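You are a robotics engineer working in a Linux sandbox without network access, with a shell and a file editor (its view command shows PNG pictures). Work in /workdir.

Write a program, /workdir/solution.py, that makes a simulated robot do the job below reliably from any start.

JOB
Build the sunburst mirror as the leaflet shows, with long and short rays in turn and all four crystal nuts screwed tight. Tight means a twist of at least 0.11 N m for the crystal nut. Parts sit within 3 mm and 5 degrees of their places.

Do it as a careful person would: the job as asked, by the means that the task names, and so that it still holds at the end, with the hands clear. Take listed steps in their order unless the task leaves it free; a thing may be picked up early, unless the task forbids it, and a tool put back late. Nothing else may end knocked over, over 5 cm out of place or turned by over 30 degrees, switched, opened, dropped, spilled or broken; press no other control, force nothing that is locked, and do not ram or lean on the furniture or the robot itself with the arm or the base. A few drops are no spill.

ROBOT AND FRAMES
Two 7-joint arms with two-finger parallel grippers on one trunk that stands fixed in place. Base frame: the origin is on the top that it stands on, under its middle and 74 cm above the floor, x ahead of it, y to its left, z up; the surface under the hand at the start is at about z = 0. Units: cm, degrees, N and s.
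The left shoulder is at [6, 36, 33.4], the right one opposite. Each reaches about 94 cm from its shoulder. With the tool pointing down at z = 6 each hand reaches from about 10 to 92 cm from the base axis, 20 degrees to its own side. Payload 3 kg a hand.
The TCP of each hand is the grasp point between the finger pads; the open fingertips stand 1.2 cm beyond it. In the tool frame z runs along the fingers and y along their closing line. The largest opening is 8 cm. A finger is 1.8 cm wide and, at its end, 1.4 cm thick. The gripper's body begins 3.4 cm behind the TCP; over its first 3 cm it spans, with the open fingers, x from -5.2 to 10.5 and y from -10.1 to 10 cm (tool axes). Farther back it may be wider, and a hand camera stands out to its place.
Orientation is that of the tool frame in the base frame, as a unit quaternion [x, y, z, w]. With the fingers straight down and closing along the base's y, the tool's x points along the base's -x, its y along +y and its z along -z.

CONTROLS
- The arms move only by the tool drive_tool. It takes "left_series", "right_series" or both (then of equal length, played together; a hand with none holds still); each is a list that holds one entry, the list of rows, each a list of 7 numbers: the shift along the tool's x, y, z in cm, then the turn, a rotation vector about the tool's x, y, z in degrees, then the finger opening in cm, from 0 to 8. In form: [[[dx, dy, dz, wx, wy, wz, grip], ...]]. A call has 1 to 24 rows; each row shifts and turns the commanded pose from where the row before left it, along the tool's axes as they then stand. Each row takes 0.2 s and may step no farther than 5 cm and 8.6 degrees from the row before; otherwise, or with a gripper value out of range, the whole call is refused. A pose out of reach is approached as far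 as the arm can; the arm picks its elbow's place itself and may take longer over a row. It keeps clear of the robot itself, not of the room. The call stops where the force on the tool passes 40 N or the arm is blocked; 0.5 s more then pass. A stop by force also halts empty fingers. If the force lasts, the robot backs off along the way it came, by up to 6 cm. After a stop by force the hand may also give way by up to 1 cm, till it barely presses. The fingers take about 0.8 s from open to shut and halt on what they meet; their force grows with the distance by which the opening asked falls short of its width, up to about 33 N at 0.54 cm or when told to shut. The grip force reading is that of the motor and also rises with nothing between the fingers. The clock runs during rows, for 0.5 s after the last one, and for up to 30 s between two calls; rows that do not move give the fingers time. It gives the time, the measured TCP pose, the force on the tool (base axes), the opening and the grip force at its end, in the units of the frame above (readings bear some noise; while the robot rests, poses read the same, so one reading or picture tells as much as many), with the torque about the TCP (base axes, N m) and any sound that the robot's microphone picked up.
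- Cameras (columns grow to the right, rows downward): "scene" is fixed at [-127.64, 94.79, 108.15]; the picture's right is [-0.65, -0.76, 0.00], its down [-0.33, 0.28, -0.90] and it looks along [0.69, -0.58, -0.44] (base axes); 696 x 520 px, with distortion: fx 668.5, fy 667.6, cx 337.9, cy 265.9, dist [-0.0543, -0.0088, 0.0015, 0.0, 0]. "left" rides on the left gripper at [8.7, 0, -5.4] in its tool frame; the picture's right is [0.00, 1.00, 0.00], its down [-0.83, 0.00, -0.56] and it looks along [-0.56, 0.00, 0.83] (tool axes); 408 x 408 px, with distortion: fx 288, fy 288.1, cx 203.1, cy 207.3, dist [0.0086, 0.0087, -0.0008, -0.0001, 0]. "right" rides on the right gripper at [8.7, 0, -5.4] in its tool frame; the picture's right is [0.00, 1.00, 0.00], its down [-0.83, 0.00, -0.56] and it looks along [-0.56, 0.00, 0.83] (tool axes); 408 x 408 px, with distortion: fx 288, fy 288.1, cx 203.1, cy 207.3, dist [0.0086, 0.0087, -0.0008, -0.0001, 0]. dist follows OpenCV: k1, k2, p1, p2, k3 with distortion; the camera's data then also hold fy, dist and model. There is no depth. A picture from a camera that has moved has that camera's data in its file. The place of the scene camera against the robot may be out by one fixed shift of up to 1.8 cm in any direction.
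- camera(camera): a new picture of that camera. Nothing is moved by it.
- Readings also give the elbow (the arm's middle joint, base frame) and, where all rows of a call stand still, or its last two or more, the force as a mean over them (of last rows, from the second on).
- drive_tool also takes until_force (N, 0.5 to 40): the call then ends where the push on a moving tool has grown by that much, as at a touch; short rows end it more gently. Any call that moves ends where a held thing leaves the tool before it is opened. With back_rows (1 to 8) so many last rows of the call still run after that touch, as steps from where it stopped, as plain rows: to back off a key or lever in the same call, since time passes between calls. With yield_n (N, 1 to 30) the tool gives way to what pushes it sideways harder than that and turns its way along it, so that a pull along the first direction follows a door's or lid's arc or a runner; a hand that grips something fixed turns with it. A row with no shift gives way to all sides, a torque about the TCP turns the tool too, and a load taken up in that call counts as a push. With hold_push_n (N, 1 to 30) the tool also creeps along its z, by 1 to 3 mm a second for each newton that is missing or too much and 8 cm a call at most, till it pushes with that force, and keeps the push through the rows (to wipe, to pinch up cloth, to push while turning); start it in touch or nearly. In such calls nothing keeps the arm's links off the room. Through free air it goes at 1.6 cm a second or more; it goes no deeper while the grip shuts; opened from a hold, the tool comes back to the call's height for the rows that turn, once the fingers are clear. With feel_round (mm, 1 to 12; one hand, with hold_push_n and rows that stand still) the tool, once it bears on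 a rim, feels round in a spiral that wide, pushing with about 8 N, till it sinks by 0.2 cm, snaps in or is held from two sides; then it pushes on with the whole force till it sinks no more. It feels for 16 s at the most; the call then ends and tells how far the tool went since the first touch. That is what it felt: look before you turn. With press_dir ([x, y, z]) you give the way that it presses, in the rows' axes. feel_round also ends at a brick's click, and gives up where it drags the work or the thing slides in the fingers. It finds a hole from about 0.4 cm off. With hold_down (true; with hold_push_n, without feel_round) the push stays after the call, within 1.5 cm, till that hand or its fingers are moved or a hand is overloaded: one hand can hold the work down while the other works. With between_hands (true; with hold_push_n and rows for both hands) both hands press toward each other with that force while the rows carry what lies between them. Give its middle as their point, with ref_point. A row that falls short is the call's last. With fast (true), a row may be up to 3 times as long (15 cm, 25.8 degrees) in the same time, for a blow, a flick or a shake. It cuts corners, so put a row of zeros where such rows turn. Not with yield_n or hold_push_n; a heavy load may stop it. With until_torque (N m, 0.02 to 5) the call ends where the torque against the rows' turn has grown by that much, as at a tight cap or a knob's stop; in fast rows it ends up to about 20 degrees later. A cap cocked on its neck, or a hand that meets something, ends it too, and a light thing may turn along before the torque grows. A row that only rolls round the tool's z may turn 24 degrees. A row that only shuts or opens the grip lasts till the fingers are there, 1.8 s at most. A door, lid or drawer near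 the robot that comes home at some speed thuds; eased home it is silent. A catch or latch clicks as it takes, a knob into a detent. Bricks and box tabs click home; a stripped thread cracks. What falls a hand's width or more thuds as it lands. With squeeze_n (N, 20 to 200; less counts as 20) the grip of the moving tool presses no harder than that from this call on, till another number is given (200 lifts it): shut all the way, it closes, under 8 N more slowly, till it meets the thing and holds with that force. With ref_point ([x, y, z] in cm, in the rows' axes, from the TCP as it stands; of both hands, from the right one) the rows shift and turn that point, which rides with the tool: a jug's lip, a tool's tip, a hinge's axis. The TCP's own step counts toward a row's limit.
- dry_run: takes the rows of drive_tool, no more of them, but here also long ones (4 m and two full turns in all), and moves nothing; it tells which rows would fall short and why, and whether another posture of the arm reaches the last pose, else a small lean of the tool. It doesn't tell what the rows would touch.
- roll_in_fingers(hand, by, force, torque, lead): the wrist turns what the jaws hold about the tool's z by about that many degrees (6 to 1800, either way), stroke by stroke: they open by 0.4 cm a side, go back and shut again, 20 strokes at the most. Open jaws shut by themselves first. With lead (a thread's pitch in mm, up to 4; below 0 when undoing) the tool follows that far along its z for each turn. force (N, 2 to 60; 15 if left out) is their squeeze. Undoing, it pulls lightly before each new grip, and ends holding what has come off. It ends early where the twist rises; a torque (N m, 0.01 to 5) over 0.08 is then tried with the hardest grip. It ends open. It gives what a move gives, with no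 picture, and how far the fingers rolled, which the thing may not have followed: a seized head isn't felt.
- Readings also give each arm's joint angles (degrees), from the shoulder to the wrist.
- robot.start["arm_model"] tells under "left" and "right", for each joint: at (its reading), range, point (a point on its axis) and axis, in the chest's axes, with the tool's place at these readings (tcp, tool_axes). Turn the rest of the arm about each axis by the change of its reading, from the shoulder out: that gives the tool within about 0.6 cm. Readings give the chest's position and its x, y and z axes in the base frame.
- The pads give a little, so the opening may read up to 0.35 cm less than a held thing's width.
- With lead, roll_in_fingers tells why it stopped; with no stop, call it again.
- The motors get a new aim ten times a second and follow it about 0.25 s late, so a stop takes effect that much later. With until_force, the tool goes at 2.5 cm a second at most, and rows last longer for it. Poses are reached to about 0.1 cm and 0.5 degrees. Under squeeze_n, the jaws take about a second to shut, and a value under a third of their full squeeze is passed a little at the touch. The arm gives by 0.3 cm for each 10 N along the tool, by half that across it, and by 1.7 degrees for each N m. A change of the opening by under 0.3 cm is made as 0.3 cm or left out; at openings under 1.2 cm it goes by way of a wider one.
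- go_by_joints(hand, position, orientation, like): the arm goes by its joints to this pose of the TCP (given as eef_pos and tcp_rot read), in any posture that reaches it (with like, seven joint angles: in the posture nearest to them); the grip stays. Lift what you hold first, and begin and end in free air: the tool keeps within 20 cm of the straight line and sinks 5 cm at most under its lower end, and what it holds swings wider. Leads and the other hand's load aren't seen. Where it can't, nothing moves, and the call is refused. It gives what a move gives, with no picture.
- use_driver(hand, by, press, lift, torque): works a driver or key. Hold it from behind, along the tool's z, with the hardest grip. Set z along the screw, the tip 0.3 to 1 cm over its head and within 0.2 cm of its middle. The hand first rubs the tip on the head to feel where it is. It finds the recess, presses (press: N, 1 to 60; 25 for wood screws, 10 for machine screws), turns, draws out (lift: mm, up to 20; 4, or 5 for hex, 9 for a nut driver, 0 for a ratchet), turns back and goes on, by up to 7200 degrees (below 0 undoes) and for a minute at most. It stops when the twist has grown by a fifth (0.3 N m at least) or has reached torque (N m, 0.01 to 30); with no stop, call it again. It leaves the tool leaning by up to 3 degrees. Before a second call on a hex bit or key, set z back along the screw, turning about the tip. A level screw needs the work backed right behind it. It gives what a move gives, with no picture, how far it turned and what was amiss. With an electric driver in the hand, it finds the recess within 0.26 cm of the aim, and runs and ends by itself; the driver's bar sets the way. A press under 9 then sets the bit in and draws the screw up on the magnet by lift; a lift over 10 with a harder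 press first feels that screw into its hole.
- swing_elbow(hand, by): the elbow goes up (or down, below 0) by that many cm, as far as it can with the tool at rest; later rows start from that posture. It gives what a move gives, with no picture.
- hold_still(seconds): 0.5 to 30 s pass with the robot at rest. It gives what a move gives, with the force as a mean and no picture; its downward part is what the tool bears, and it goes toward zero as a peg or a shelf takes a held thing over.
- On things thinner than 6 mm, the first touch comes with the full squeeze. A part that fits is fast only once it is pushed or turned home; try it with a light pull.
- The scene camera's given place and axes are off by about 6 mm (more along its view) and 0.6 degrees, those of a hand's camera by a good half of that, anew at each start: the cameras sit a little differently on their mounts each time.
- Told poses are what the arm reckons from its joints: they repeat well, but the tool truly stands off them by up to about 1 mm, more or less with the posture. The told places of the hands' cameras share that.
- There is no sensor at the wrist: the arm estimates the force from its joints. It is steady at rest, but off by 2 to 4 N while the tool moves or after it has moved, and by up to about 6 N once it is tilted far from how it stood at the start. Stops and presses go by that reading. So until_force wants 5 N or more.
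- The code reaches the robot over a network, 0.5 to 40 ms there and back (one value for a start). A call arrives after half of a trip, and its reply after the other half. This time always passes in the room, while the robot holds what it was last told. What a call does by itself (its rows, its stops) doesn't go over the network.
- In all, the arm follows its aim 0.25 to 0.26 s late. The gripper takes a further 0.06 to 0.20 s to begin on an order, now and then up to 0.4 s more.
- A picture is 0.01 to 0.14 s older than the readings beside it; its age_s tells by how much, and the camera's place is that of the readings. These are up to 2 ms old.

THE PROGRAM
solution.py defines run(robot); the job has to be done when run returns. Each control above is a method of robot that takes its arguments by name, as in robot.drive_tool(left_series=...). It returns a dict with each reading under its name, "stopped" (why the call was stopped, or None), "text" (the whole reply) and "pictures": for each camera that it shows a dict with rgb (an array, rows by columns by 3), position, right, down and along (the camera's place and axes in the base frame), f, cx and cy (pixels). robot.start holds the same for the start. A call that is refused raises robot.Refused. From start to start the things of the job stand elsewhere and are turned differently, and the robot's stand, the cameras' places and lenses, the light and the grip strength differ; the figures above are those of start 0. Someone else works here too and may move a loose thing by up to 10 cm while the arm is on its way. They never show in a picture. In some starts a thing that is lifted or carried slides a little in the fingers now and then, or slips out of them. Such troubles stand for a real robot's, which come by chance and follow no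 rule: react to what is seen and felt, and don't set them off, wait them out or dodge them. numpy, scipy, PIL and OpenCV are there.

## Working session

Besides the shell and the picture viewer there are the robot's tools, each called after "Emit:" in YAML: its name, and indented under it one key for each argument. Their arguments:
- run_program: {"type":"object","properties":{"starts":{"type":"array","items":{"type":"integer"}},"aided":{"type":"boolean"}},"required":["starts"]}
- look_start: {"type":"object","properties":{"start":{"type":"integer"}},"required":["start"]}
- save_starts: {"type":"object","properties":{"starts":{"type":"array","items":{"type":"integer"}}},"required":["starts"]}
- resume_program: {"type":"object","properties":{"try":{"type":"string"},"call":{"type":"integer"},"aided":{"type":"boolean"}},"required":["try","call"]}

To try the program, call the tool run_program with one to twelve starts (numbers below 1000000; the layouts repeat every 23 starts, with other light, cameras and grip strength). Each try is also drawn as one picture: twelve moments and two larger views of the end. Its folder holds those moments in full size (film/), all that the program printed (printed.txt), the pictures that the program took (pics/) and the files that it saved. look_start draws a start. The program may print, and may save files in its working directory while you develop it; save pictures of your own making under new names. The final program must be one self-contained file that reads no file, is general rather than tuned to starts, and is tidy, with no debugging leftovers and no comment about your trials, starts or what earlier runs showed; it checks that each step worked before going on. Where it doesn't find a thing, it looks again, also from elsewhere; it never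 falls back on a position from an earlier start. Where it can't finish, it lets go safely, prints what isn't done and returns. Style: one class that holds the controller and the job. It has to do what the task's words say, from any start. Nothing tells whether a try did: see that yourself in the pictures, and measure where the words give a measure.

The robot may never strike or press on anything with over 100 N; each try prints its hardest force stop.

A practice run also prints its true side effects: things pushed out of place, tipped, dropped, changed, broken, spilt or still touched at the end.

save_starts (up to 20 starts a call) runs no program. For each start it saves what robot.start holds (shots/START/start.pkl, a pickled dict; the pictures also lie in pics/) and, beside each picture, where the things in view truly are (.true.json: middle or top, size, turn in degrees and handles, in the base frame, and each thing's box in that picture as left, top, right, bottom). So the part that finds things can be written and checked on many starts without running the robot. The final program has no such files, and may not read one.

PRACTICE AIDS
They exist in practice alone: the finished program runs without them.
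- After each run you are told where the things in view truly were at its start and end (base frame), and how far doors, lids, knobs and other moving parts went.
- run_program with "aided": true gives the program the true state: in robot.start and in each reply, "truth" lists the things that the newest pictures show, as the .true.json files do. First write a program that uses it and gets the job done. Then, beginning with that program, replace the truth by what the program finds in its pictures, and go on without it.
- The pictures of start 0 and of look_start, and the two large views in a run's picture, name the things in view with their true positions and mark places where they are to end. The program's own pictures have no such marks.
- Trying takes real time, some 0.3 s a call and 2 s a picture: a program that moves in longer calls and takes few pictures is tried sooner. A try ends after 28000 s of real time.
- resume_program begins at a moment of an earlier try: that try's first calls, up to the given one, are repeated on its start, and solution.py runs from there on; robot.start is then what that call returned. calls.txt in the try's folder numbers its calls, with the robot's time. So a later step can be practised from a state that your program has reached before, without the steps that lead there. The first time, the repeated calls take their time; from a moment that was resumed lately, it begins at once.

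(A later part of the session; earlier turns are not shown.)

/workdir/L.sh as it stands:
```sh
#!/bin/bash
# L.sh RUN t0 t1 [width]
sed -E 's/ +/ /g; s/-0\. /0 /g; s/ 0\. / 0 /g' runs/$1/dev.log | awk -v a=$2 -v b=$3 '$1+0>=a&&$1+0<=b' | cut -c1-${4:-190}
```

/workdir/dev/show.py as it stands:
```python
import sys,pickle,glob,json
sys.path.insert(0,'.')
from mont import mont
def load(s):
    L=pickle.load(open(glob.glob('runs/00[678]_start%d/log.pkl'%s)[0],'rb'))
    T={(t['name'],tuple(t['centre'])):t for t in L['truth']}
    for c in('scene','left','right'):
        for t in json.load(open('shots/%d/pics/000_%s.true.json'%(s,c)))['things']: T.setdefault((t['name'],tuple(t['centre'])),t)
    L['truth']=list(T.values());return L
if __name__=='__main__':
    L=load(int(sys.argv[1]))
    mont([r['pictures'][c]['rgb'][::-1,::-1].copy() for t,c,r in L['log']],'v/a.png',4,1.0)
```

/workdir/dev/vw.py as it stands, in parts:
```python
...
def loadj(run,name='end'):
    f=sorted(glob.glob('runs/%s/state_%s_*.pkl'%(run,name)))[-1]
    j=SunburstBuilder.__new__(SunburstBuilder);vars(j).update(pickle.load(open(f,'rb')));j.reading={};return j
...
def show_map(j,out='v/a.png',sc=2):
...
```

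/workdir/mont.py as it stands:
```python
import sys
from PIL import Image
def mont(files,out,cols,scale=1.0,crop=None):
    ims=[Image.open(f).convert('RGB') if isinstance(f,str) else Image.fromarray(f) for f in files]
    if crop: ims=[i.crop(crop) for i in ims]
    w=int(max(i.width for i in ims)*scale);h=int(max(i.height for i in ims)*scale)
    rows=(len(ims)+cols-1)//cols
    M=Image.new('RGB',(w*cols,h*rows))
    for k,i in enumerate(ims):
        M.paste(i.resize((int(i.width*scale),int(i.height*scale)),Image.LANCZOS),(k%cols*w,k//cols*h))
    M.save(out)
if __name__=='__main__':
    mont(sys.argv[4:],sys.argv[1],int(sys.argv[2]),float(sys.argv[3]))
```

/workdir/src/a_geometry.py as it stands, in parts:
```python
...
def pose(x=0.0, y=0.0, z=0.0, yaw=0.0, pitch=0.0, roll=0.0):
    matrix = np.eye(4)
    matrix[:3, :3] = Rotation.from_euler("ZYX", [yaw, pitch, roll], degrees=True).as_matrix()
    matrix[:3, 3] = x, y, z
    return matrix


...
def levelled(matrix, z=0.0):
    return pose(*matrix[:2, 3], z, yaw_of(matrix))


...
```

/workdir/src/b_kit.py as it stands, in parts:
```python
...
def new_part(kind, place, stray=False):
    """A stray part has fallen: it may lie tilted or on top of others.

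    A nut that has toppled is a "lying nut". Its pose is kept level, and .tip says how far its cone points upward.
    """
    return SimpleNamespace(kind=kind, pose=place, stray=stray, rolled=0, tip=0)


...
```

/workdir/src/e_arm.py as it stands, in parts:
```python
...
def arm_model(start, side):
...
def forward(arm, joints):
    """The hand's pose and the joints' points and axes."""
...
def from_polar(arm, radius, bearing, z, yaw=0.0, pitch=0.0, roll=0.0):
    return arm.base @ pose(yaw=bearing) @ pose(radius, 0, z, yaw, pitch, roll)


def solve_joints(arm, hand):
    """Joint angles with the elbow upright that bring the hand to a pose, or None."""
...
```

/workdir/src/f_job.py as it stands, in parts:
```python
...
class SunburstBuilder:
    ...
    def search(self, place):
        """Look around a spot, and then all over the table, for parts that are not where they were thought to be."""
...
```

```bash
cd /workdir && ./L.sh 044_start228 1400 1600 150 | grep -v "look\|turn_to" | head -70
```

```text
1440.9 [(43, array([ -2., -28.])), (44, array([-18., -28.])), (45, array([-33., -28.])), (45, array([-48., -28.])), (49, array([ -2., -34.])), (50, ar
1440.9 pick nut(11.11,-24.26,0.00 y32.6 t0.0)
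1443.5 .686 drive 8 (11.01,-20.73,8.43 y-87.6 t28.1) w3.39 F [-1.9, 0.4, 2.4] T -0.08 q [ 29 -16 133 -51 44] 
1443.5 recognise nut(11.11,-24.26,0.00 y32.6 t0.0)
1443.5 <recognise True cpu0
1443.5 close_on nut(11.16,-24.32,0.00 y-110.1 t0.0) (-0.65,-0.27,3.18 y22.5 t28.0)
1444.7 .688 drive 2 (11.08,-22.53,5.13 y-87.6 t28.1) w3.39 F [-1.6, -0.2, 2.8] T 0.13 q [ 36 -16 128 -48 44] 
1446.7 .689 drive 7 (11.15,-23.64,3.16 y-87.6 t27.6) w3.39 F [-2.0, 2.0, 1.9] T 0.13 q [ 40 -14 124 -48 44] 
1447.8 .690 drive 2 (11.15,-23.64,3.16 y-87.6 t27.6) w2.01 F [-2.0, 2.0, 2.3] T 0.12 q [ 40 -14 124 -48 44] 
1448.8 .691 drive 2 (11.11,-23.08,4.10 y-87.6 t27.6) w2.01 F [-1.5, -1.1, 0.8] T 0.1 q [ 38 -15 126 -48 43] 
1448.8 park
1451.2 .692 drive 7 (17.26,-16.93,4.18 y-77.8 t28.2) w2.01 F [-0.5, 1.2, 2.5] T -0.03 q [ 36 -27 137 -39 41] 
1451.2 measure_held v1
1451.2 fit nut q0.78 n46 d [-0.06 -0.01 0.03 -0.01 -0.07 -0.07] (17.39,-17.58,1.06 y-100.6 t0.5) 
1451.2 fit nut q0.69 n48 d [ 0.02 -0.01 -0.02 -0.01 0.02 0.01] (17.43,-17.91,1.15 y-100.5 t0.4) 
1451.2 fit nut q0.51 n45 d [ 0.47 0.23 0.04 -0.03 0.05 0.01] (17.48,-17.88,0.93 y-100.5 t0.4) 
1452.3 .694 drive 2 (17.19,-16.86,4.03 y-78.3 t28.2) w2.01 F [-1.4, -0.7, 4.1] T 0.16 q [ 37 -27 137 -38 41] 
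1453.8 .695 drive 5 (17.18,-16.84,3.20 y-78.2 t27.5) w2.01 F [-1.6, -0.2, 3.6] T 0.09 q [ 38 -26 136 -38 41] 
1455.0 .696 drive 2 (17.18,-16.84,3.19 y-78.2 t27.5) w3.39 F [-1.6, -0.2, 3.8] T 0.08 q [ 38 -26 136 -38 41] 
1456.3 .697 drive 4 (17.20,-16.87,8.13 y-78.2 t27.6) w3.39 F [-0.8, 0.7, 0.9] T 0.1 q [ 28 -23 139 -43 41] 
1456.3 pick nut(17.35,-17.51,0.00 y-100.5 t0.0)
1457.7 .698 drive 4 (18.08,-13.55,8.19 y-100.2 t34.4) w3.39 F [-0.8, -0.2, 3.8] T 0.05 q [ 30 -14 142 -55 21] 
1457.7 recognise nut(17.35,-17.51,0.00 y-100.5 t0.0)
1457.7 <recognise True cpu0
1457.7 close_on nut(17.27,-17.50,0.00 y-122.7 t0.0) (-0.65,-0.27,3.20 y22.5 t34.0)
1459.1 .700 drive 2 (17.58,-15.57,4.97 y-100.3 t33.5) w3.39 F [-1.8, 0.7, 3.9] T 0.04 q [ 36 -12 137 -50 18] 
1461.0 .701 drive 7 (17.46,-16.78,3.21 y-100.1 t34.3) w3.39 F [-1.6, 2.2, 4.4] T 0.1 q [ 39 -8 135 -46 15] 
1462.2 .702 drive 2 (17.43,-16.80,3.22 y-100.1 t34.3) w2.01 F [-1.3, 1.4, 4.7] T 0.08 q [ 39 -8 135 -46 15] 
1463.3 .703 drive 3 (17.56,-16.13,4.17 y-100.1 t34.3) w2.01 F [-3.2, -1.3, 1.1] T 0.25 q [ 37 -5 137 -45 12] 
1463.3 park
1465.5 .704 drive 6 (21.40,-17.86,4.25 y-74.0 t34.1) w2.01 F [-2.9, 0.7, 2.4] T 0.24 q [ 37 -13 138 -13 16] 
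1465.5 measure_held v3
1465.5 fit nut q0.74 n43 d [ 0.09 0.12 0.02 0.03 -0.01 0.01] (21.71,-18.64,1.05 y-96.4 t0.2) 
1465.5 fit nut q0.72 n43 d [-0.14 0 -0.04 0.03 -0.04 0.04] (21.69,-18.64,1.16 y-96.3 t0.2) 
1465.5 fit nut q0.45 n44 d [ 0.17 0.21 0.03 -0.03 0.03 0.06] (21.73,-18.49,0.89 y-96.3 t0.2) 
1466.7 .706 drive 2 (21.24,-17.71,4.20 y-74.0 t34.0) w2.01 F [-1.2, 0.1, 1.3] T 0.13 q [ 37 -13 138 -13 16] 
1468.5 .707 drive 6 (21.32,-17.74,3.23 y-74.0 t34.1) w2.01 F [-1.9, 0.9, 4.6] T 0.0 q [ 39 -13 137 -12 16] 
1469.6 .708 drive 2 (21.35,-17.75,3.19 y-73.7 t33.6) w3.42 F [-1.9, 1.7, 6.4] T 0.18 q [ 39 -12 137 -13 16] 
1470.9 .709 drive 4 (21.32,-17.68,8.17 y-73.7 t33.6) w3.42 F [0.2, 0.3, 2.6] T -0.26 q [ 30 -12 141 -15 16] 
1470.9 pick nut(21.61,-18.51,0.00 y-96.5 t0.0)
1471.9 .710 drive 2 (20.00,-14.82,8.15 y-66.8 t34.4) w3.42 F [-0.3, 0.4, 3.3] T 0.02 q [ 28 -18 147 0 15] 
1471.9 recognise nut(21.61,-18.51,0.00 y-96.5 t0.0)
1471.9 <recognise True cpu0
1471.9 close_on nut(21.58,-18.47,0.00 y-89.3 t0.0) (-0.65,-0.27,3.20 y22.5 t34.0)
1473.2 .712 drive 2 (20.81,-16.64,5.02 y-66.5 t33.9) w3.42 F [-0.7, 1.2, 2.6] T 0.14 q [ 35 -15 141 -2 17] 
1475.1 .713 drive 7 (21.35,-17.87,3.15 y-67.0 t33.8) w3.42 F [-2.5, 0.2, 4.0] T 0.14 q [ 39 -14 137 -3 17] 
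1476.3 .714 drive 2 (21.35,-17.87,3.16 y-67.0 t33.8) w1.95 F [-2.5, 0.0, 4.1] T 0.16 q [ 39 -14 137 -3 17] 
1477.4 .715 drive 3 (21.08,-17.23,4.19 y-67.0 t33.8) w1.95 F [-1.8, 0.7, 1.7] T -0.18 q [ 37 -15 139 -2 16] 
1477.4 park
1479.4 .716 drive 5 (24.56,-21.08,4.15 y-72.0 t34.2) w1.98 F [-3.7, 1.4, 2.5] T 0.15 q [ 40 -10 130 -13 15] 
1479.4 measure_held v5
1479.4 fit nut q0.72 n43 d [0. 0.08 0.03 0.04 0 0.01] (24.84,-21.72,1.02 y-94.5 t0.2) 
1479.4 fit nut q0.73 n44 d [-0.16 -0.04 -0.04 0.04 -0.03 0.02] (24.81,-21.79,1.12 y-94.5 t0.3) 
1479.4 fit nut q0.37 n43 d [ 0.17 0.22 0.02 -0.01 0.03 -0.01] (24.89,-21.66,0.84 y-94.6 t0.2) 
1480.6 .718 drive 2 (24.39,-21.06,4.14 y-72.0 t34.2) w1.98 F [-3.3, 0.3, 5.4] T 0.21 q [ 40 -10 131 -13 15] 
1482.3 .719 drive 6 (24.48,-21.04,3.16 y-72.0 t33.8) w1.98 F [-2.3, 0.5, 4.6] T 0.07 q [ 41 -10 130 -13 15] 
1483.5 .720 drive 2 (24.49,-21.04,3.05 y-72.0 t33.8) w3.36 F [-2.9, 0.3, 3.0] T 0.12 q [ 41 -10 130 -13 15] 
1484.8 .721 drive 4 (24.45,-21.02,8.06 y-72.0 t33.8) w3.36 F [-1.3, 0.0, 1.5] T 0.16 q [ 33 -9 133 -14 15] 
1484.8 pick nut(24.72,-21.68,0.00 y-94.5 t0.0)
1486.0 .722 drive 3 (23.20,-18.51,8.57 y-64.5 t27.7) w3.36 F [-0.2, 1.6, 1.3] T -0.06 q [ 28 -14 138 -6 18] 
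1486.0 recognise nut(24.72,-21.68,0.00 y-94.5 t0.0)
1486.0 <recognise True cpu0
1486.0 close_on nut(24.72,-21.66,0.00 y-87.0 t0.0) (-0.65,-0.27,3.18 y22.5 t28.0)
1487.3 .724 drive 2 (23.94,-20.11,5.12 y-64.6 t28.1) w3.36 F [-0.6, 1.7, 2.4] T 0.12 q [ 35 -12 132 -6 18] 
1489.2 .725 drive 7 (24.49,-21.02,3.14 y-64.6 t28.1) w3.36 F [-0.7, 1.4, 3.8] T -0.01 q [ 39 -11 129 -6 18] 
1490.4 .726 drive 2 (24.49,-21.02,3.14 y-64.6 t28.1) w1.95 F [-0.8, 1.5, 3.8] T -0.02 q [ 39 -11 129 -6 18] 
1491.3 .727 drive 2 (24.24,-20.53,4.12 y-64.6 t28.1) w1.95 F [-0.4, 2.2, 1.2] T -0.1 q [ 37 -12 131 -6 18] 
1491.3 park
1492.9 .728 drive 3 (21.42,-17.85,4.12 y-73.9 t27.7) w1.95 F [-1.0, -0.4, 2.6] T -0.04 q [ 34 -7 137 -14 14] 
1492.9 measure_held v7
```

```bash
cd /workdir && for s in 224 227 228; do grep -B2 -A2 "blocked" runs/041_start$s/dev.log | sed -E 's/ +/ /g' | cut -c1-230; echo; done; ./L.sh 041_start228 386 401 200; grep -B6 -A3 "limit at 40" runs/041_start235/dev.log | sed -E 's/ +/ /g' | cut -c1-200
```

```text
 244.4 park
 250.3 .160 drive 24 (41.88,31.82,5.06 y-25.7 t0.2) w1.32 F [3.0, 2.4, 0.8] T -0.14 q [ 12 -10 161 15 -30] 
 255.8 .161 drive 24 (60.53,55.82,3.68 y20.0 t0.3) w1.32 F [1.9, 0.2, -0.2] T -0.11 q [ 37 -21 118 25 -17] stopped in row 24 (left hand): the arm was blocked; the commanded pose is now the measured one
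 257.2 .162 drive 4 (59.59,55.45,11.14 y20.0 t0.3) w1.32 F [4.5, 0.0, -0.6] T -0.06 q [ 26 -26 122 19 -13] 
 259.2 .163 drive 7 (59.82,57.80,3.02 y-27.9 t0.2) w1.32 F [5.6, -0.1, -1.5] T -0.05 q [ 36 -12 118 15 -60] 

 180.3 park
 186.4 .119 drive 24 (66.22,57.87,20.22 y20.1 t0.2) w1.33 F [0.6, 0.3, 0.6] T -0.05 q [ 24 -5 106 3 -2] 
 188.8 .120 drive 10 (66.29,57.87,4.89 y20.1 t0.2) w1.33 F [0.0, -0.1, 0.5] T -0.02 q [ 40 -4 105 5 -3] stopped in row 10 (left hand): the arm was blocked; the commanded pose is now the measured one
 190.1 .121 drive 4 (66.18,57.92,12.46 y20.1 t0.2) w1.33 F [1.0, 0.1, 0.2] T -0.1 q [ 31 -5 107 4 -2] 
 195.6 .122 drive 24 (30.21,82.73,3.73 y62.7 t0.2) w1.33 F [2.5, -0.7, 0.4] T -0.05 q [ 30 -15 130 19 -14] 

 148.9 fit mirror q0.99 n67 d [ 0.03 -0.05 0.03 -0.01 -0.06 -0. ] (48.33,69.67,1.61 y93.9 t0.3) 
 150.0 .98 drive 2 (50.67,66.19,3.39 y34.2 t0.3) w0.39 F [-1.6, 0.6, 1.3] T 0.19 q [ 36 -30 125 38 -26] 
 151.9 .99 drive 8 (50.76,66.17,2.08 y34.2 t0.1) w0.39 F [-1.0, -0.3, -0.1] T 0.13 q [ 37 -28 125 39 -27] stopped in row 8 (left hand): the arm was blocked; the commanded pose is now the measured one
 153.1 .100 drive 2 (50.76,66.16,2.08 y34.2 t0.1) w1.38 F [-0.9, -0.3, 0.7] T 0.13 q [ 37 -28 125 39 -27] 
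 154.2 .101 drive 3 (50.77,66.23,7.08 y34.2 t0.1) w1.38 F [-0.2, -0.2, -0.6] T 0.04 q [ 31 -34 127 33 -23] 

 387.5 .247 drive 2 (33.78,-8.93,7.11 y-162.6 t0.7) w0.00 F [0.9, -1.2, 0.3] T 0.1 q [ 25 17 131 -15 -94] 
 389.5 .248 drive 7 (11.75,1.61,8.12 y-146.3 t9.9) w0.00 F [1.6, -0.6, 0.8] T 0.11 q [ 5 56 165 32 -96] 
 389.5 recognise long ray(11.82,3.72,0.00 y-99.2 t0.0)
 389.5 look v61
 389.5 <recognise True cpu0
 391.0 .250 drive 4 (10.80,1.15,3.42 y-146.4 t9.9) w0.00 F [-2.3, 0.6, 1.5] T 0.34 q [ 18 34 163 19 -87] 
 392.1 .251 drive 3 (10.74,1.05,2.85 y-146.4 t9.9) w0.00 F [1.4, 0.5, 3.0] T 0.04 q [ 20 32 163 19 -87] 
 394.1 .252 drive 9 (10.78,1.14,2.59 y-146.7 t10.2) w0.00 F [-0.4, 1.6, 2.5] T 0.23 q [ 20 33 163 18 -87] stopped in row 7 (left hand): the force on the tool changed by as much as was asked; the comma
 395.4 .253 drive 2 (10.77,1.12,2.57 y-146.7 t10.2) w0.63 F [-0.4, -0.5, 1.6] T 0.01 q [ 20 32 163 18 -87] stopped in row 2 (left hand): the force on the tool passed its limit at 40 N (the readings ar
 399.8 .254 drive 19 (17.62,2.99,2.43 y-146.7 t10.2) w0.00 F [-1.7, -0.4, 1.3] T 0.09 q [ 20 32 162 12 -95] 
 400.9 .255 drive 3 (17.61,2.95,8.45 y-146.7 t10.2) w0.00 F [-0.7, -0.3, 0.4] T 0.03 q [ 4 54 164 32 -106] 
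 400.9 search (18.56,5.63,0.00 y-99.3 t0.0)
 400.9 search_around (18.56,5.63,0.00 y-99.3 t0.0)
 619.0 .420 drive 8 (43.60,-49.32,8.05 y-0.7 t10.2) w0.00 F [0.1, -1.1, -0.2] T 0.06 q [ 10 -2 150 -6 -13] 
 619.0 recognise short ray(43.45,-46.99,0.00 y-92.6 t0.0)
 619.0 look v106
 619.0 <recognise True cpu0
 620.5 .422 drive 4 (42.59,-49.35,3.45 y-0.7 t10.2) w0.00 F [0.0, -0.5, 1.2] T 0.11 q [ 18 -2 150 -7 -12] 
 621.6 .423 drive 3 (42.75,-49.33,2.87 y-1.0 t9.8) w0.00 F [0.8, -1.3, 1.0] T 0.07 q [ 19 -2 150 -7 -12] 
 623.0 .424 drive 9 (42.67,-49.28,2.55 y-1.1 t9.8) w0.00 F [-0.2, -0.6, 1.4] T 0.08 q [ 19 -2 150 -7 -12] stopped in row 5 (right hand): the force on the tool passed its limit at 40 N (the readings ar
 624.1 .425 drive 2 (42.67,-49.28,2.54 y-1.1 t9.6) w0.00 F [-0.6, -0.5, 3.8] T -0.02 q [ 19 -2 150 -7 -12] 
 627.0 .426 drive 12 (38.96,-48.31,2.54 y-1.1 t9.5) w0.00 F [1.2, -1.7, 6.2] T -0.01 q [ 16 -3 156 -8 -12] 
 628.1 .427 drive 3 (38.87,-48.24,8.31 y-1.0 t9.8) w0.00 F [-0.4, 0.2, 1.1] T 0.02 q [ 4 -3 159 -7 -13] 
```

```bash
cd /workdir && for s in 224 225 226 227 228 229 230 231 232 233 234 235; do echo -n "$s: "; grep "left the tool" runs/041_start$s/dev.log | awk '{printf "%s ", $1}'; echo -n " | dismiss "; grep -c " dismiss" runs/041_start$s/dev.log; done; python - <<'EOF'
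import re,glob
for d in sorted(glob.glob('runs/041_*')):
    L=open(d+'/dev.log').read().split('\n');out=[]
    for i,l in enumerate(L):
        if ' inspect [' in l:
            for m in L[i:i+30]:
                g=re.search(r'fit (long|short) ray q(\S+) n\d+ d \[(.*?)\]',m)
                if g: out.append('%.1f'%float(g[3].split()[5]))
                if ' add ' in m: break
    print(d[-3:],' '.join(out))
EOF
```

```text
224:  | dismiss 0
225:  | dismiss 1
226: 691.7  | dismiss 0
227:  | dismiss 0
228:  | dismiss 2
229:  | dismiss 0
230: 1401.7  | dismiss 1
231:  | dismiss 2
232:  | dismiss 1
233:  | dismiss 0
234:  | dismiss 0
235: 266.4 643.2  | dismiss 1
224 0.4 0.0 -0.1 0.4 0.6 0.1 -0.3 -0.4 -0.2 0.4 0.9 -0.1
225 0.0 -0.0 0.0 -0.6 -0.6 -0.2 -0.6 -0.5 -0.4 -0.2 -0.8 -0.6
226 0.1 -0.2 -0.0 0.0 0.1 0.2 0.1 -0.1 0.2 -0.0 -0.4 0.3
227 -0.2 -0.3 0.5 -0.6 -0.6 -0.4 -0.7 -0.2 0.3 -0.8 -0.4 0.0
228 -0.9 -0.6 -0.7 -0.6 -0.8 -0.6 -1.1 -0.4 -1.0 -1.1 -0.9 -0.5
229 -0.3 -0.4 -0.0 0.3 0.4 0.4 0.1 -0.1 -0.5 0.2 0.3 -0.8
230 -0.2 -0.5 -0.0 0.1 0.2 0.2 -0.2 -0.6 -0.8 -0.6 0.0 -0.7
231 -0.2 -0.2 -0.1 0.0 0.2 0.3 0.1 0.4 -0.0 0.1 0.2 -0.6
232 -0.4 -0.6 -0.7 -0.8 -0.3 -0.5 -0.7 -0.1 0.5 0.2 -0.7 -0.3 -0.0 -0.2 -0.3 -0.5 0.1 -0.1 -0.2 0.4 0.8 0.6 -0.3 0.1
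233 -0.6 -0.6 -0.6 -0.7 0.2 -0.2 -0.5 0.4 0.7 0.3 -0.2 0.7
234 -0.3 -0.5 -0.2 -1.0 -0.4 0.5 -1.0 -0.8 -0.1 -1.0 -0.0 -0.8
235 -0.3 -0.6 -0.4 -0.5 -0.2 -0.7 -0.5 -0.8 -0.3 -0.4 -0.5 -1.1 -0.0 -0.4 -0.2 -0.3 0.1 -0.5 -0.3 -0.4 -0.1 -0.2 -0.3 -0.9
```

```bash
cd /workdir && export OMP_NUM_THREADS=1 OPENBLAS_NUM_THREADS=1 && grep -h "blocked" runs/0{24,36,41}_*/dev.log -H | sed -E 's/ +/ /g' | cut -c6-150; cat > /tmp/t.py <<'EOF'
__name__='x';exec(open('dev/vw.py').read())
ims=[]
for r,T in (('041_start224',pose(60.53,55.82,3.68,20)),('041_start227',pose(66.29,57.87,4.89,20)),('041_start228',pose(50.76,66.17,2.08,34))):
    j=loadj(r,'last');j.fitted=[];j.loose=[new_part('nut',levelled(T))]
    ims.append(show_map(j,None))
mont(ims,'v/a.png',2,1)
EOF
python /tmp/t.py; ls runs/041_start227/film
```

```text
024_start200/dev.log: 88.7 .54 drive 14 (30.53,18.27,8.37 y-127.0 t12.2) w8.00 F [0.0, -1.0, -0.5] T -0.02 q [ -4 39 170 -40 -54] stopped in row 
024_start200/dev.log: 91.7 .56 drive 14 (30.21,18.22,8.46 y-123.6 t15.4) w8.00 F [-0.9, -0.4, -1.0] T -0.06 q [ -4 40 169 -42 -47] stopped in row
041_start224/dev.log: 255.8 .161 drive 24 (60.53,55.82,3.68 y20.0 t0.3) w1.32 F [1.9, 0.2, -0.2] T -0.11 q [ 37 -21 118 25 -17] stopped in row 24
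041_start227/dev.log: 188.8 .120 drive 10 (66.29,57.87,4.89 y20.1 t0.2) w1.33 F [0.0, -0.1, 0.5] T -0.02 q [ 40 -4 105 5 -3] stopped in row 10 (l
041_start228/dev.log: 151.9 .99 drive 8 (50.76,66.17,2.08 y34.2 t0.1) w0.39 F [-1.0, -0.3, -0.1] T 0.13 q [ 37 -28 125 39 -27] stopped in row 8 (
00_0s.png
01_62s.png
02_98s.png
03_163s.png
04_261s.png
05_359s.png
06_553s.png
07_718s.png
08_925s.png
09_1173s.png
10_1415s.png
11_1722s.png
```

View /workdir/v/a.png

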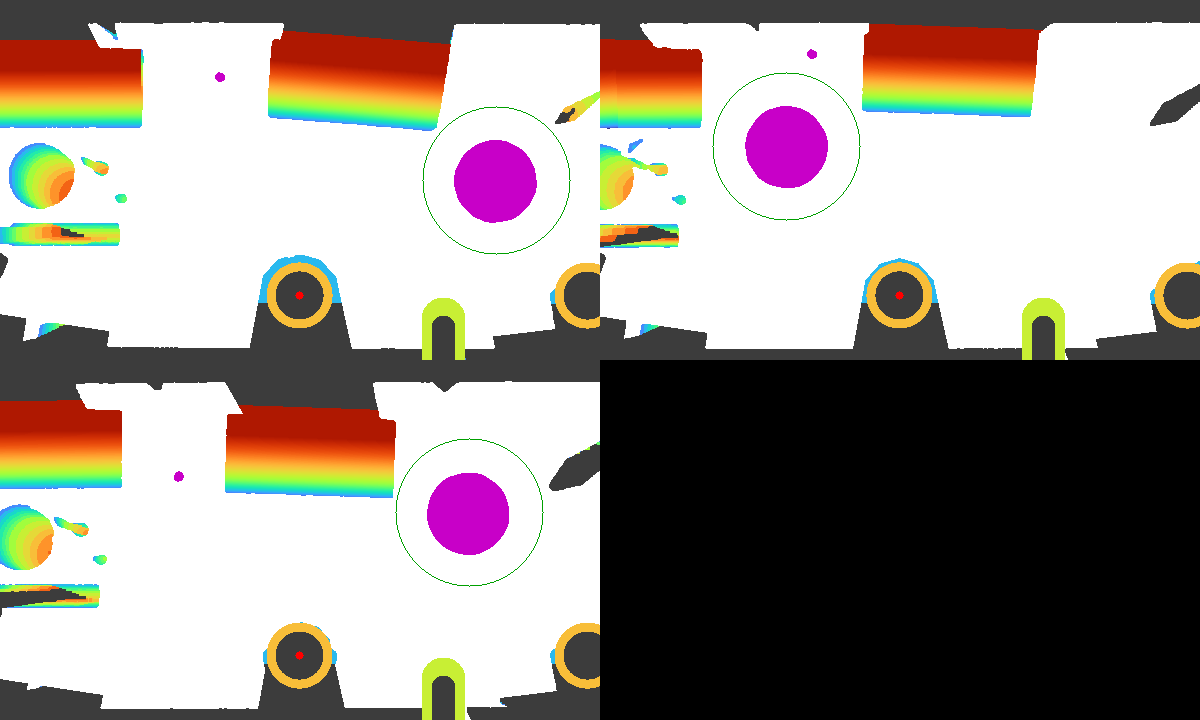

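View /workdir/runs/041_start227/film.png

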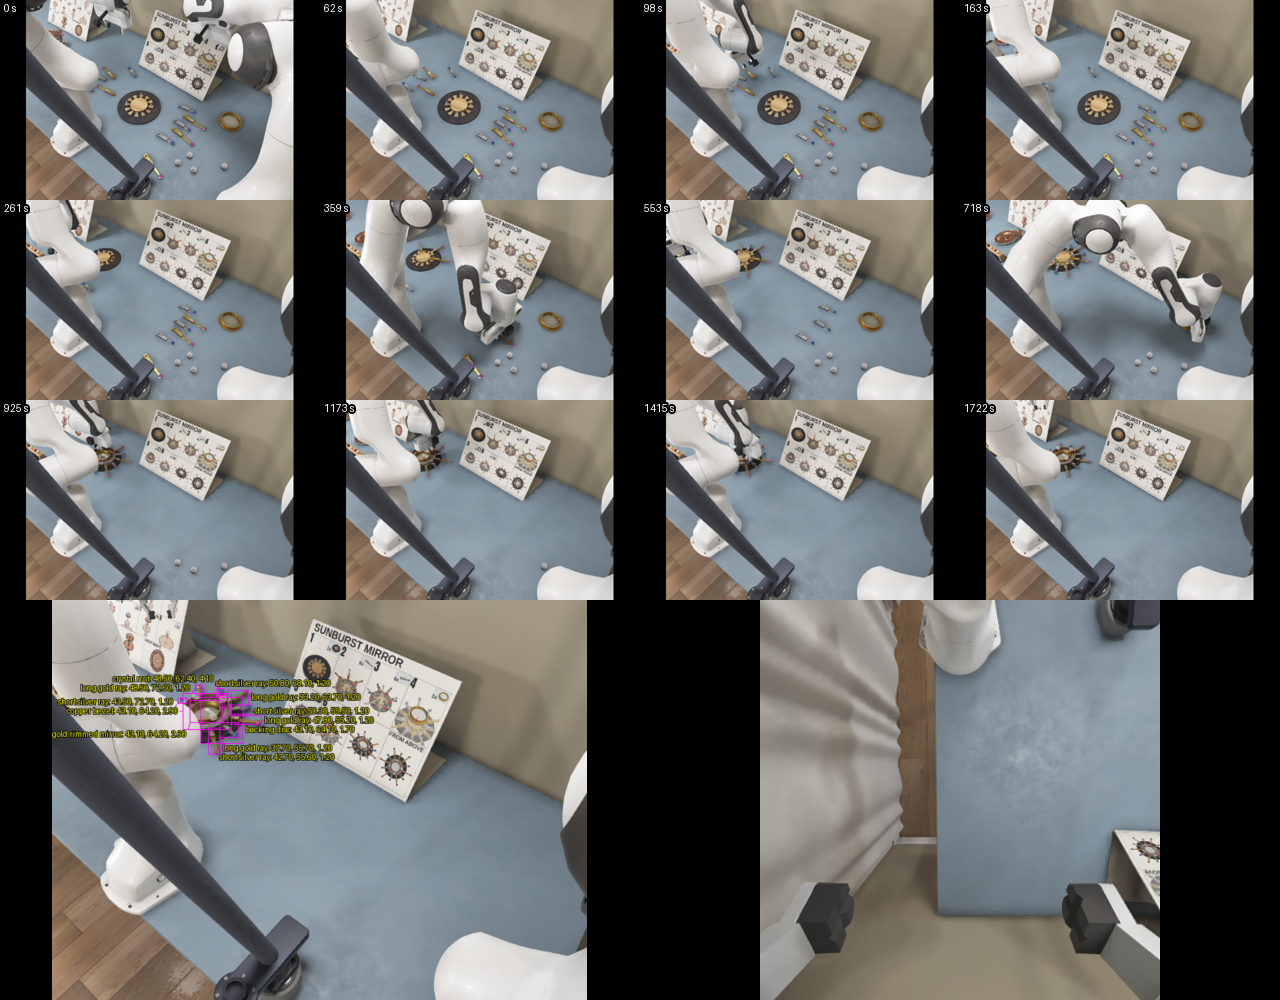

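```bash
cd /workdir && export OMP_NUM_THREADS=1 OPENBLAS_NUM_THREADS=1 && cat dev/off.py | head -30; cat > /tmp/t.py <<'EOF'
__name__='x';exec(open('dev/vw.py').read())
ims=[];c=[]
for s in range(100,159):
    st=pickle.load(open(f'shots/{s}/start.pkl','rb'));p=st['pictures']['scene']
    R=np.array([p['right'],p['down'],p['along']]);o=np.array(p['position'])
    def pr(X):
        q=(np.atleast_2d(X)-o)@R.T;return np.c_[p['cx']+p['f']*q[:,0]/q[:,2],p['cy']+p['f']*q[:,1]/q[:,2]],q[:,2]
    for side in ('left','right'):
        arm=arm_model(st,side);hand,pts,ax=forward(arm,np.array(st[side+'_joint angles']))
        u,d=pr(pts[5]);u=u[0]
        if d[0]>20 and 90<u[0]<600 and 70<u[1]<450: c.append((s,side,round(d[0]),round(abs(ax[5]@(pts[5]-o))/np.linalg.norm(pts[5]-o),2)))
print(c)
st=pickle.load(open(f'shots/100/start.pkl','rb'))
for side in ('left','right'):
    arm=arm_model(st,side);q=solve_joints(arm,from_polar(arm,50,0,3));h,pts,ax=forward(arm,q);print(side,q.round(),'\n',np.c_[pts,ax].round(1))
EOF
python /tmp/t.py
```

```text
"""offline helpers"""
import sys,pickle,glob,time
sys.path.insert(0,'dev');sys.path.insert(0,'.')
from show import load
from mont import mont
for f in sorted(glob.glob('src/[a-y]_*.py')): exec(compile(open(f).read(),f,'exec'),globals())
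np.set_printoptions(precision=2,suppress=True,linewidth=160)
def hand_of(reply,h):
    T=pose(*reply[h+'_eef_pos']);T[:3,:3]=Rotation.from_quat(reply[h+'_tcp_rot']).as_matrix();return T@HAND_TO_TOOL
def survey_views(s):
    L=load(s);d=pickle.load(open(f'shots/{s}/start.pkl','rb'));out=[]
    for t,c,r in L['log']:
        v0=make_view(d['pictures'][c],np.eye(4),8);M=np.linalg.solve(v0.told,hand_of(d,c))
        v=make_view(r['pictures'][c],np.eye(4),8);v.hand=v.told@M;set_mount(v,np.eye(4));v.tag=t;v.cam=c;v.rgb=r['pictures'][c]['rgb'];out.append(v)
    return L,out
NAMES={'long gold ray':'long ray','short silver ray':'short ray','gold-rimmed mirror':'mirror','copper bezel':'bezel','crystal nut':'nut','backing disc':'disc'}
def true_parts(T):
    out=[]
    for t in T:
        if t['name'] in NAMES:
            k=NAMES[t['name']];P=pose(*t['centre'][:2],0,t['yaw'])
            if k in GEM_AT: P=P@pose(x=-(GEM_AT[k]+.78+RAY_START)/2)
            out.append(SimpleNamespace(kind=k,pose=P))
    return out
def draw(v,items,sc=2,mask=True):
    im=cv2.resize(v.rgb,None,fx=sc,fy=sc,interpolation=cv2.INTER_CUBIC)
    if mask:
        for c in cv2.findContours(np.uint8(~v.clear),cv2.RETR_LIST,cv2.CHAIN_APPROX_NONE)[0]: cv2.polylines(im,[c*sc],True,(255,255,0),1)
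    for k,P in items:
        for u in project(v,carry(P,edges_of(k,eye_in(v,P))[:,:3])): cv2.circle(im,tuple(np.round((u+.5)*sc-.5).astype(int).tolist()),1 if sc>1 else 0,(0,255,0),-1)
[(101, 'left', 140, np.float64(0.17)), (101, 'right', 160, np.float64(0.39)), (103, 'right', 85, np.float64(0.33)), (111, 'left', 60, np.float64(0.55)), (114, 'left', 134, np.float64(0.05)), (114, 'right', 167, np.float64(0.27)), (115, 'right', 50, np.float64(0.01)), (122, 'left', 104, np.float64(0.29)), (122, 'right', 119, np.float64(0.32)), (124, 'right', 157, np.float64(0.29)), (136, 'right', 65, np.float64(0.25)), (137, 'left', 145, np.float64(0.05)), (138, 'right', 56, np.float64(0.02)), (139, 'right', 101, np.float64(0.69)), (143, 'left', 138, np.float64(0.15)), (143, 'right', 151, np.float64(0.29)), (147, 'right', 41, np.float64(0.0)), (153, 'right', 87, np.float64(0.86)), (157, 'left', 54, np.float64(0.62))]
left [  0.  27.   0. 135.  -0.  18.   0.] 
 [[ 6.  36.  33.4  0.   0.  -1. ]
 [ 6.  36.  33.4  0.   1.   0. ]
 [20.3 36.  61.6 -0.5 -0.  -0.9]
 [27.7 36.  57.8 -0.   1.   0. ]
 [47.2 36.  23.7 -0.3 -0.   1. ]
 [47.2 36.  23.7  0.   1.   0. ]
 [56.  36.  13.  -0.   0.   1. ]]
right [ -0.  27.   0. 135.  -0.  18.   0.] 
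 [[  6.  -36.   33.4   0.    0.    1. ]
 [  6.  -36.   33.4   0.    1.    0. ]
 [ 20.4 -36.   61.6   0.5  -0.    0.9]
 [ 27.7 -36.   57.8   0.    1.   -0. ]
 [ 47.2 -36.   23.7   0.3  -0.   -1. ]
 [ 47.2 -36.   23.7  -0.    1.   -0. ]
 [ 56.  -36.   13.    0.    0.   -1. ]]
```

```bash
cd /workdir && ls && wc -l src/*.py && cat src/e_arm.py
```

```text
K.sh
L.sh
build.py
dev
ed.py
ev.py
lay.py
lg.sh
mont.py
nuts.py
pics
runs
shots
sinks.py
solution.py
src
start0
v
    95 src/a_geometry.py
   175 src/b_kit.py
   512 src/c_vision.py
   112 src/d_map.py
   133 src/e_arm.py
  1212 src/f_job.py
  2239 total

# ------------------------------------------------------------------- the arm

WRIST_STRETCH = 17.0    # how much farther than its last joint the hand turns when the elbow helps
FLIPPED = 80.0    # beyond this turn of the forearm, the wrist has flipped over
WRIST = prism(((9, 17), (9, 28)), 12)


def arm_model(start, side):
    model, chest = start["arm_model"][side], pose(*start["chest position"])
    chest[:3, :3] = np.array(start["chest axes"]).T
    axes = np.array(model["axis"]) @ chest[:3, :3].T
    axes /= np.linalg.norm(axes, axis=1, keepdims=True)
    tool = pose(*model["tcp"])
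    tool[:3, :3] = np.array(model["tool_axes"]).T
    points = carry(chest, model["point"])
    return SimpleNamespace(at=np.array(model["at"]), limits=np.array(model["range"]), points=points, axes=axes,
                           hand=chest @ tool @ HAND_TO_TOOL, base=pose(*points[0, :2]), sense=np.sign(axes[0, 2]))


def forward(arm, joints):
    """The hand's pose and the joints' points and axes."""
    turn, shift, points, axes = np.eye(3), np.zeros(3), [], []
    for point, axis, angle in zip(arm.points, arm.axes, np.radians(joints - arm.at)):
        points.append(turn @ point + shift)
        axes.append(turn @ axis)
        turn = turn @ cv2.Rodrigues(axis * angle)[0]
        shift = points[-1] - turn @ point
    hand = np.eye(4)
    hand[:3, :3], hand[:3, 3] = turn @ arm.hand[:3, :3], turn @ arm.hand[:3, 3] + shift
    return hand, np.array(points), np.array(axes)


def polar(arm, hand):
    """A hand's pose as (radius, bearing, z, yaw against the bearing, pitch, roll) about the arm's base."""
    x, y, z = hand[:3, 3] - arm.base[:3, 3]
    yaw, pitch, roll = Rotation.from_matrix(hand[:3, :3]).as_euler("ZYX", degrees=True)
    bearing, middle = np.degrees(np.arctan2(y, x)), -arm.sense * arm.limits[6].mean()
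    return np.array([np.hypot(x, y), bearing, z, middle + wrap(yaw - bearing - middle), pitch, roll])


def from_polar(arm, radius, bearing, z, yaw=0.0, pitch=0.0, roll=0.0):
    return arm.base @ pose(yaw=bearing) @ pose(radius, 0, z, yaw, pitch, roll)


def solve_joints(arm, hand):
    """Joint angles with the elbow upright that bring the hand to a pose, or None."""
    radius, bearing, _, yaw, _, _ = polar(arm, hand)
    joints = np.array([arm.sense * bearing, radius - 20, 0, np.clip(200 - 1.5 * radius, 60, 165), 0, 35,
                       -arm.sense * yaw])
    for _ in range(25):
        reached, points, axes = forward(arm, joints)
        miss = np.r_[hand[:3, 3] - reached[:3, 3], 20 * cv2.Rodrigues(hand[:3, :3] @ reached[:3, :3].T)[0][:, 0]]
        if np.linalg.norm(miss) < 0.02:
            slack = np.array([-3, -3, 0, -4, -3, -3, WRIST_STRETCH + 1])
            return joints if (abs(joints - arm.limits.mean(1)) <= np.ptp(arm.limits, axis=1) / 2 + slack).all() else None
        slopes = np.vstack([np.cross(axes, reached[:3, 3] - points).T, 20 * axes.T]) * [1, 1, 0, 1, 1, 1, 1]
        step = np.degrees(slopes.T @ np.linalg.solve(slopes @ slopes.T + 0.5 * np.eye(6), miss))
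        joints = joints + step * min(1, 25 / abs(step).max())
    return None


def is_handy(arm, hand):
    """Whether the hand can take a pose without the wrist flipping over."""
    joints = solve_joints(arm, hand)
    return joints is not None and abs(joints[4]) < FLIPPED - 5


def unwinding_paths(arm, joints, hand):
    """Paths on which the shoulder lifts the hand, and all joints then turn evenly to a plain posture."""
    error, bearing = np.linalg.solve(forward(arm, joints)[0], hand), polar(arm, hand)[1]
    for z, lift, aside, radius in itertools.product((10, 18, 33), (5, 15, 30), (0, -20, 20), (45, 38, 55)):
        stops = joints, joints - lift * np.eye(7)[1], solve_joints(arm, from_polar(arm, radius, bearing + aside, z, 0, 25))
        if stops[-1] is not None:
            yield [forward(arm, angles)[0] @ error for start, end in zip(stops, stops[1:])
                   for angles in np.linspace(start, end, int(abs(end - start).max()) + 2)[1:]]


def hand_points(opening):
    """Points on the outside of the hand."""
    fingers = box((-0.9, 0, 0.9), opening / 2 + np.array([0, 0.7, 1.4]), [-1.2])
    shanks = box((-1.0, 1.0), [opening / 2 + 2.6], [2.5])
    return np.vstack([fingers, fingers * [1, -1, 1], shanks, shanks * [1, -1, 1],
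                      box((-3.0, 0, 3.0), np.linspace(-10, 10, 11), (3.5, 9.5)),
                      box((-10.5, -8.5, -6.5), (-2.2, 0, 2.2), (3.5, 8.5)), box([5.2], (-2.2, 0, 2.2), (3.9, 8.5)),
                      ring(5.5, 13, 8)])


def wrist_points(arm, hand):
    """Points in space around the wrist, which stands off from the hand toward the arm's base."""
    outward = (hand[:3, 3] - arm.base[:3, 3]) * [1, 1, 0]
    return carry(hand, WRIST) - 3 * outward / np.linalg.norm(outward)


def underside(kind):
    """Points on the bottom of a part."""
    if kind in GEM_AT:
        return box(np.linspace(RAY_START, GEM_AT[kind] + 0.8, 12), (-0.7, 0.7), [0])
    radius = max(abs(corners[:, 0]).max() for corners in solids(kind))
    return np.vstack([ring(radius, 0, 8 + 4 * round(radius)), ring(radius / 2, 0, 12)])


def footprint(part):
    return carry(part.pose, underside(part.kind))


def runs_into(points, part, margin):
    """Whether some of the points come within a margin of a part that lies on the table."""
    low = points[points[:, 2] < max(corners[:, 2].max() for corners in solids(part.kind)) + 0.3]
    return len(low) > 0 and KDTree(footprint(part)[:, :2]).query(low[:, :2])[0].min() < margin


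def straight(start, end, step=1.0):
    """Poses along a straight move, without its start."""
    change = offset(start, end)
    count = int(max(np.linalg.norm(change[:3]) / step, np.linalg.norm(change[3:]) / (4 * step))) + 1
    return [start @ nudge(change * (index + 1) / count) for index in range(count)]


def through(*stops, step=1.0):
    """Poses along straight moves through stops, without the first."""
    return [place for start, end in zip(stops, stops[1:]) for place in straight(start, end, step)]


def swing(arm, stops):
    """Poses along a move round the arm's base through polar stops, without its start."""
    path = []
    for start, end in zip(stops, stops[1:]):
        size = abs(end - start) * [1, max(start[0], end[0]) / 57, 1, 0.3, 0.3, 0.3]
        if size.max() > 1e-6:
            path += [from_polar(arm, *stop) for stop in np.linspace(start, end, int(np.linalg.norm(size)) + 2)[1:]]
    return path
```

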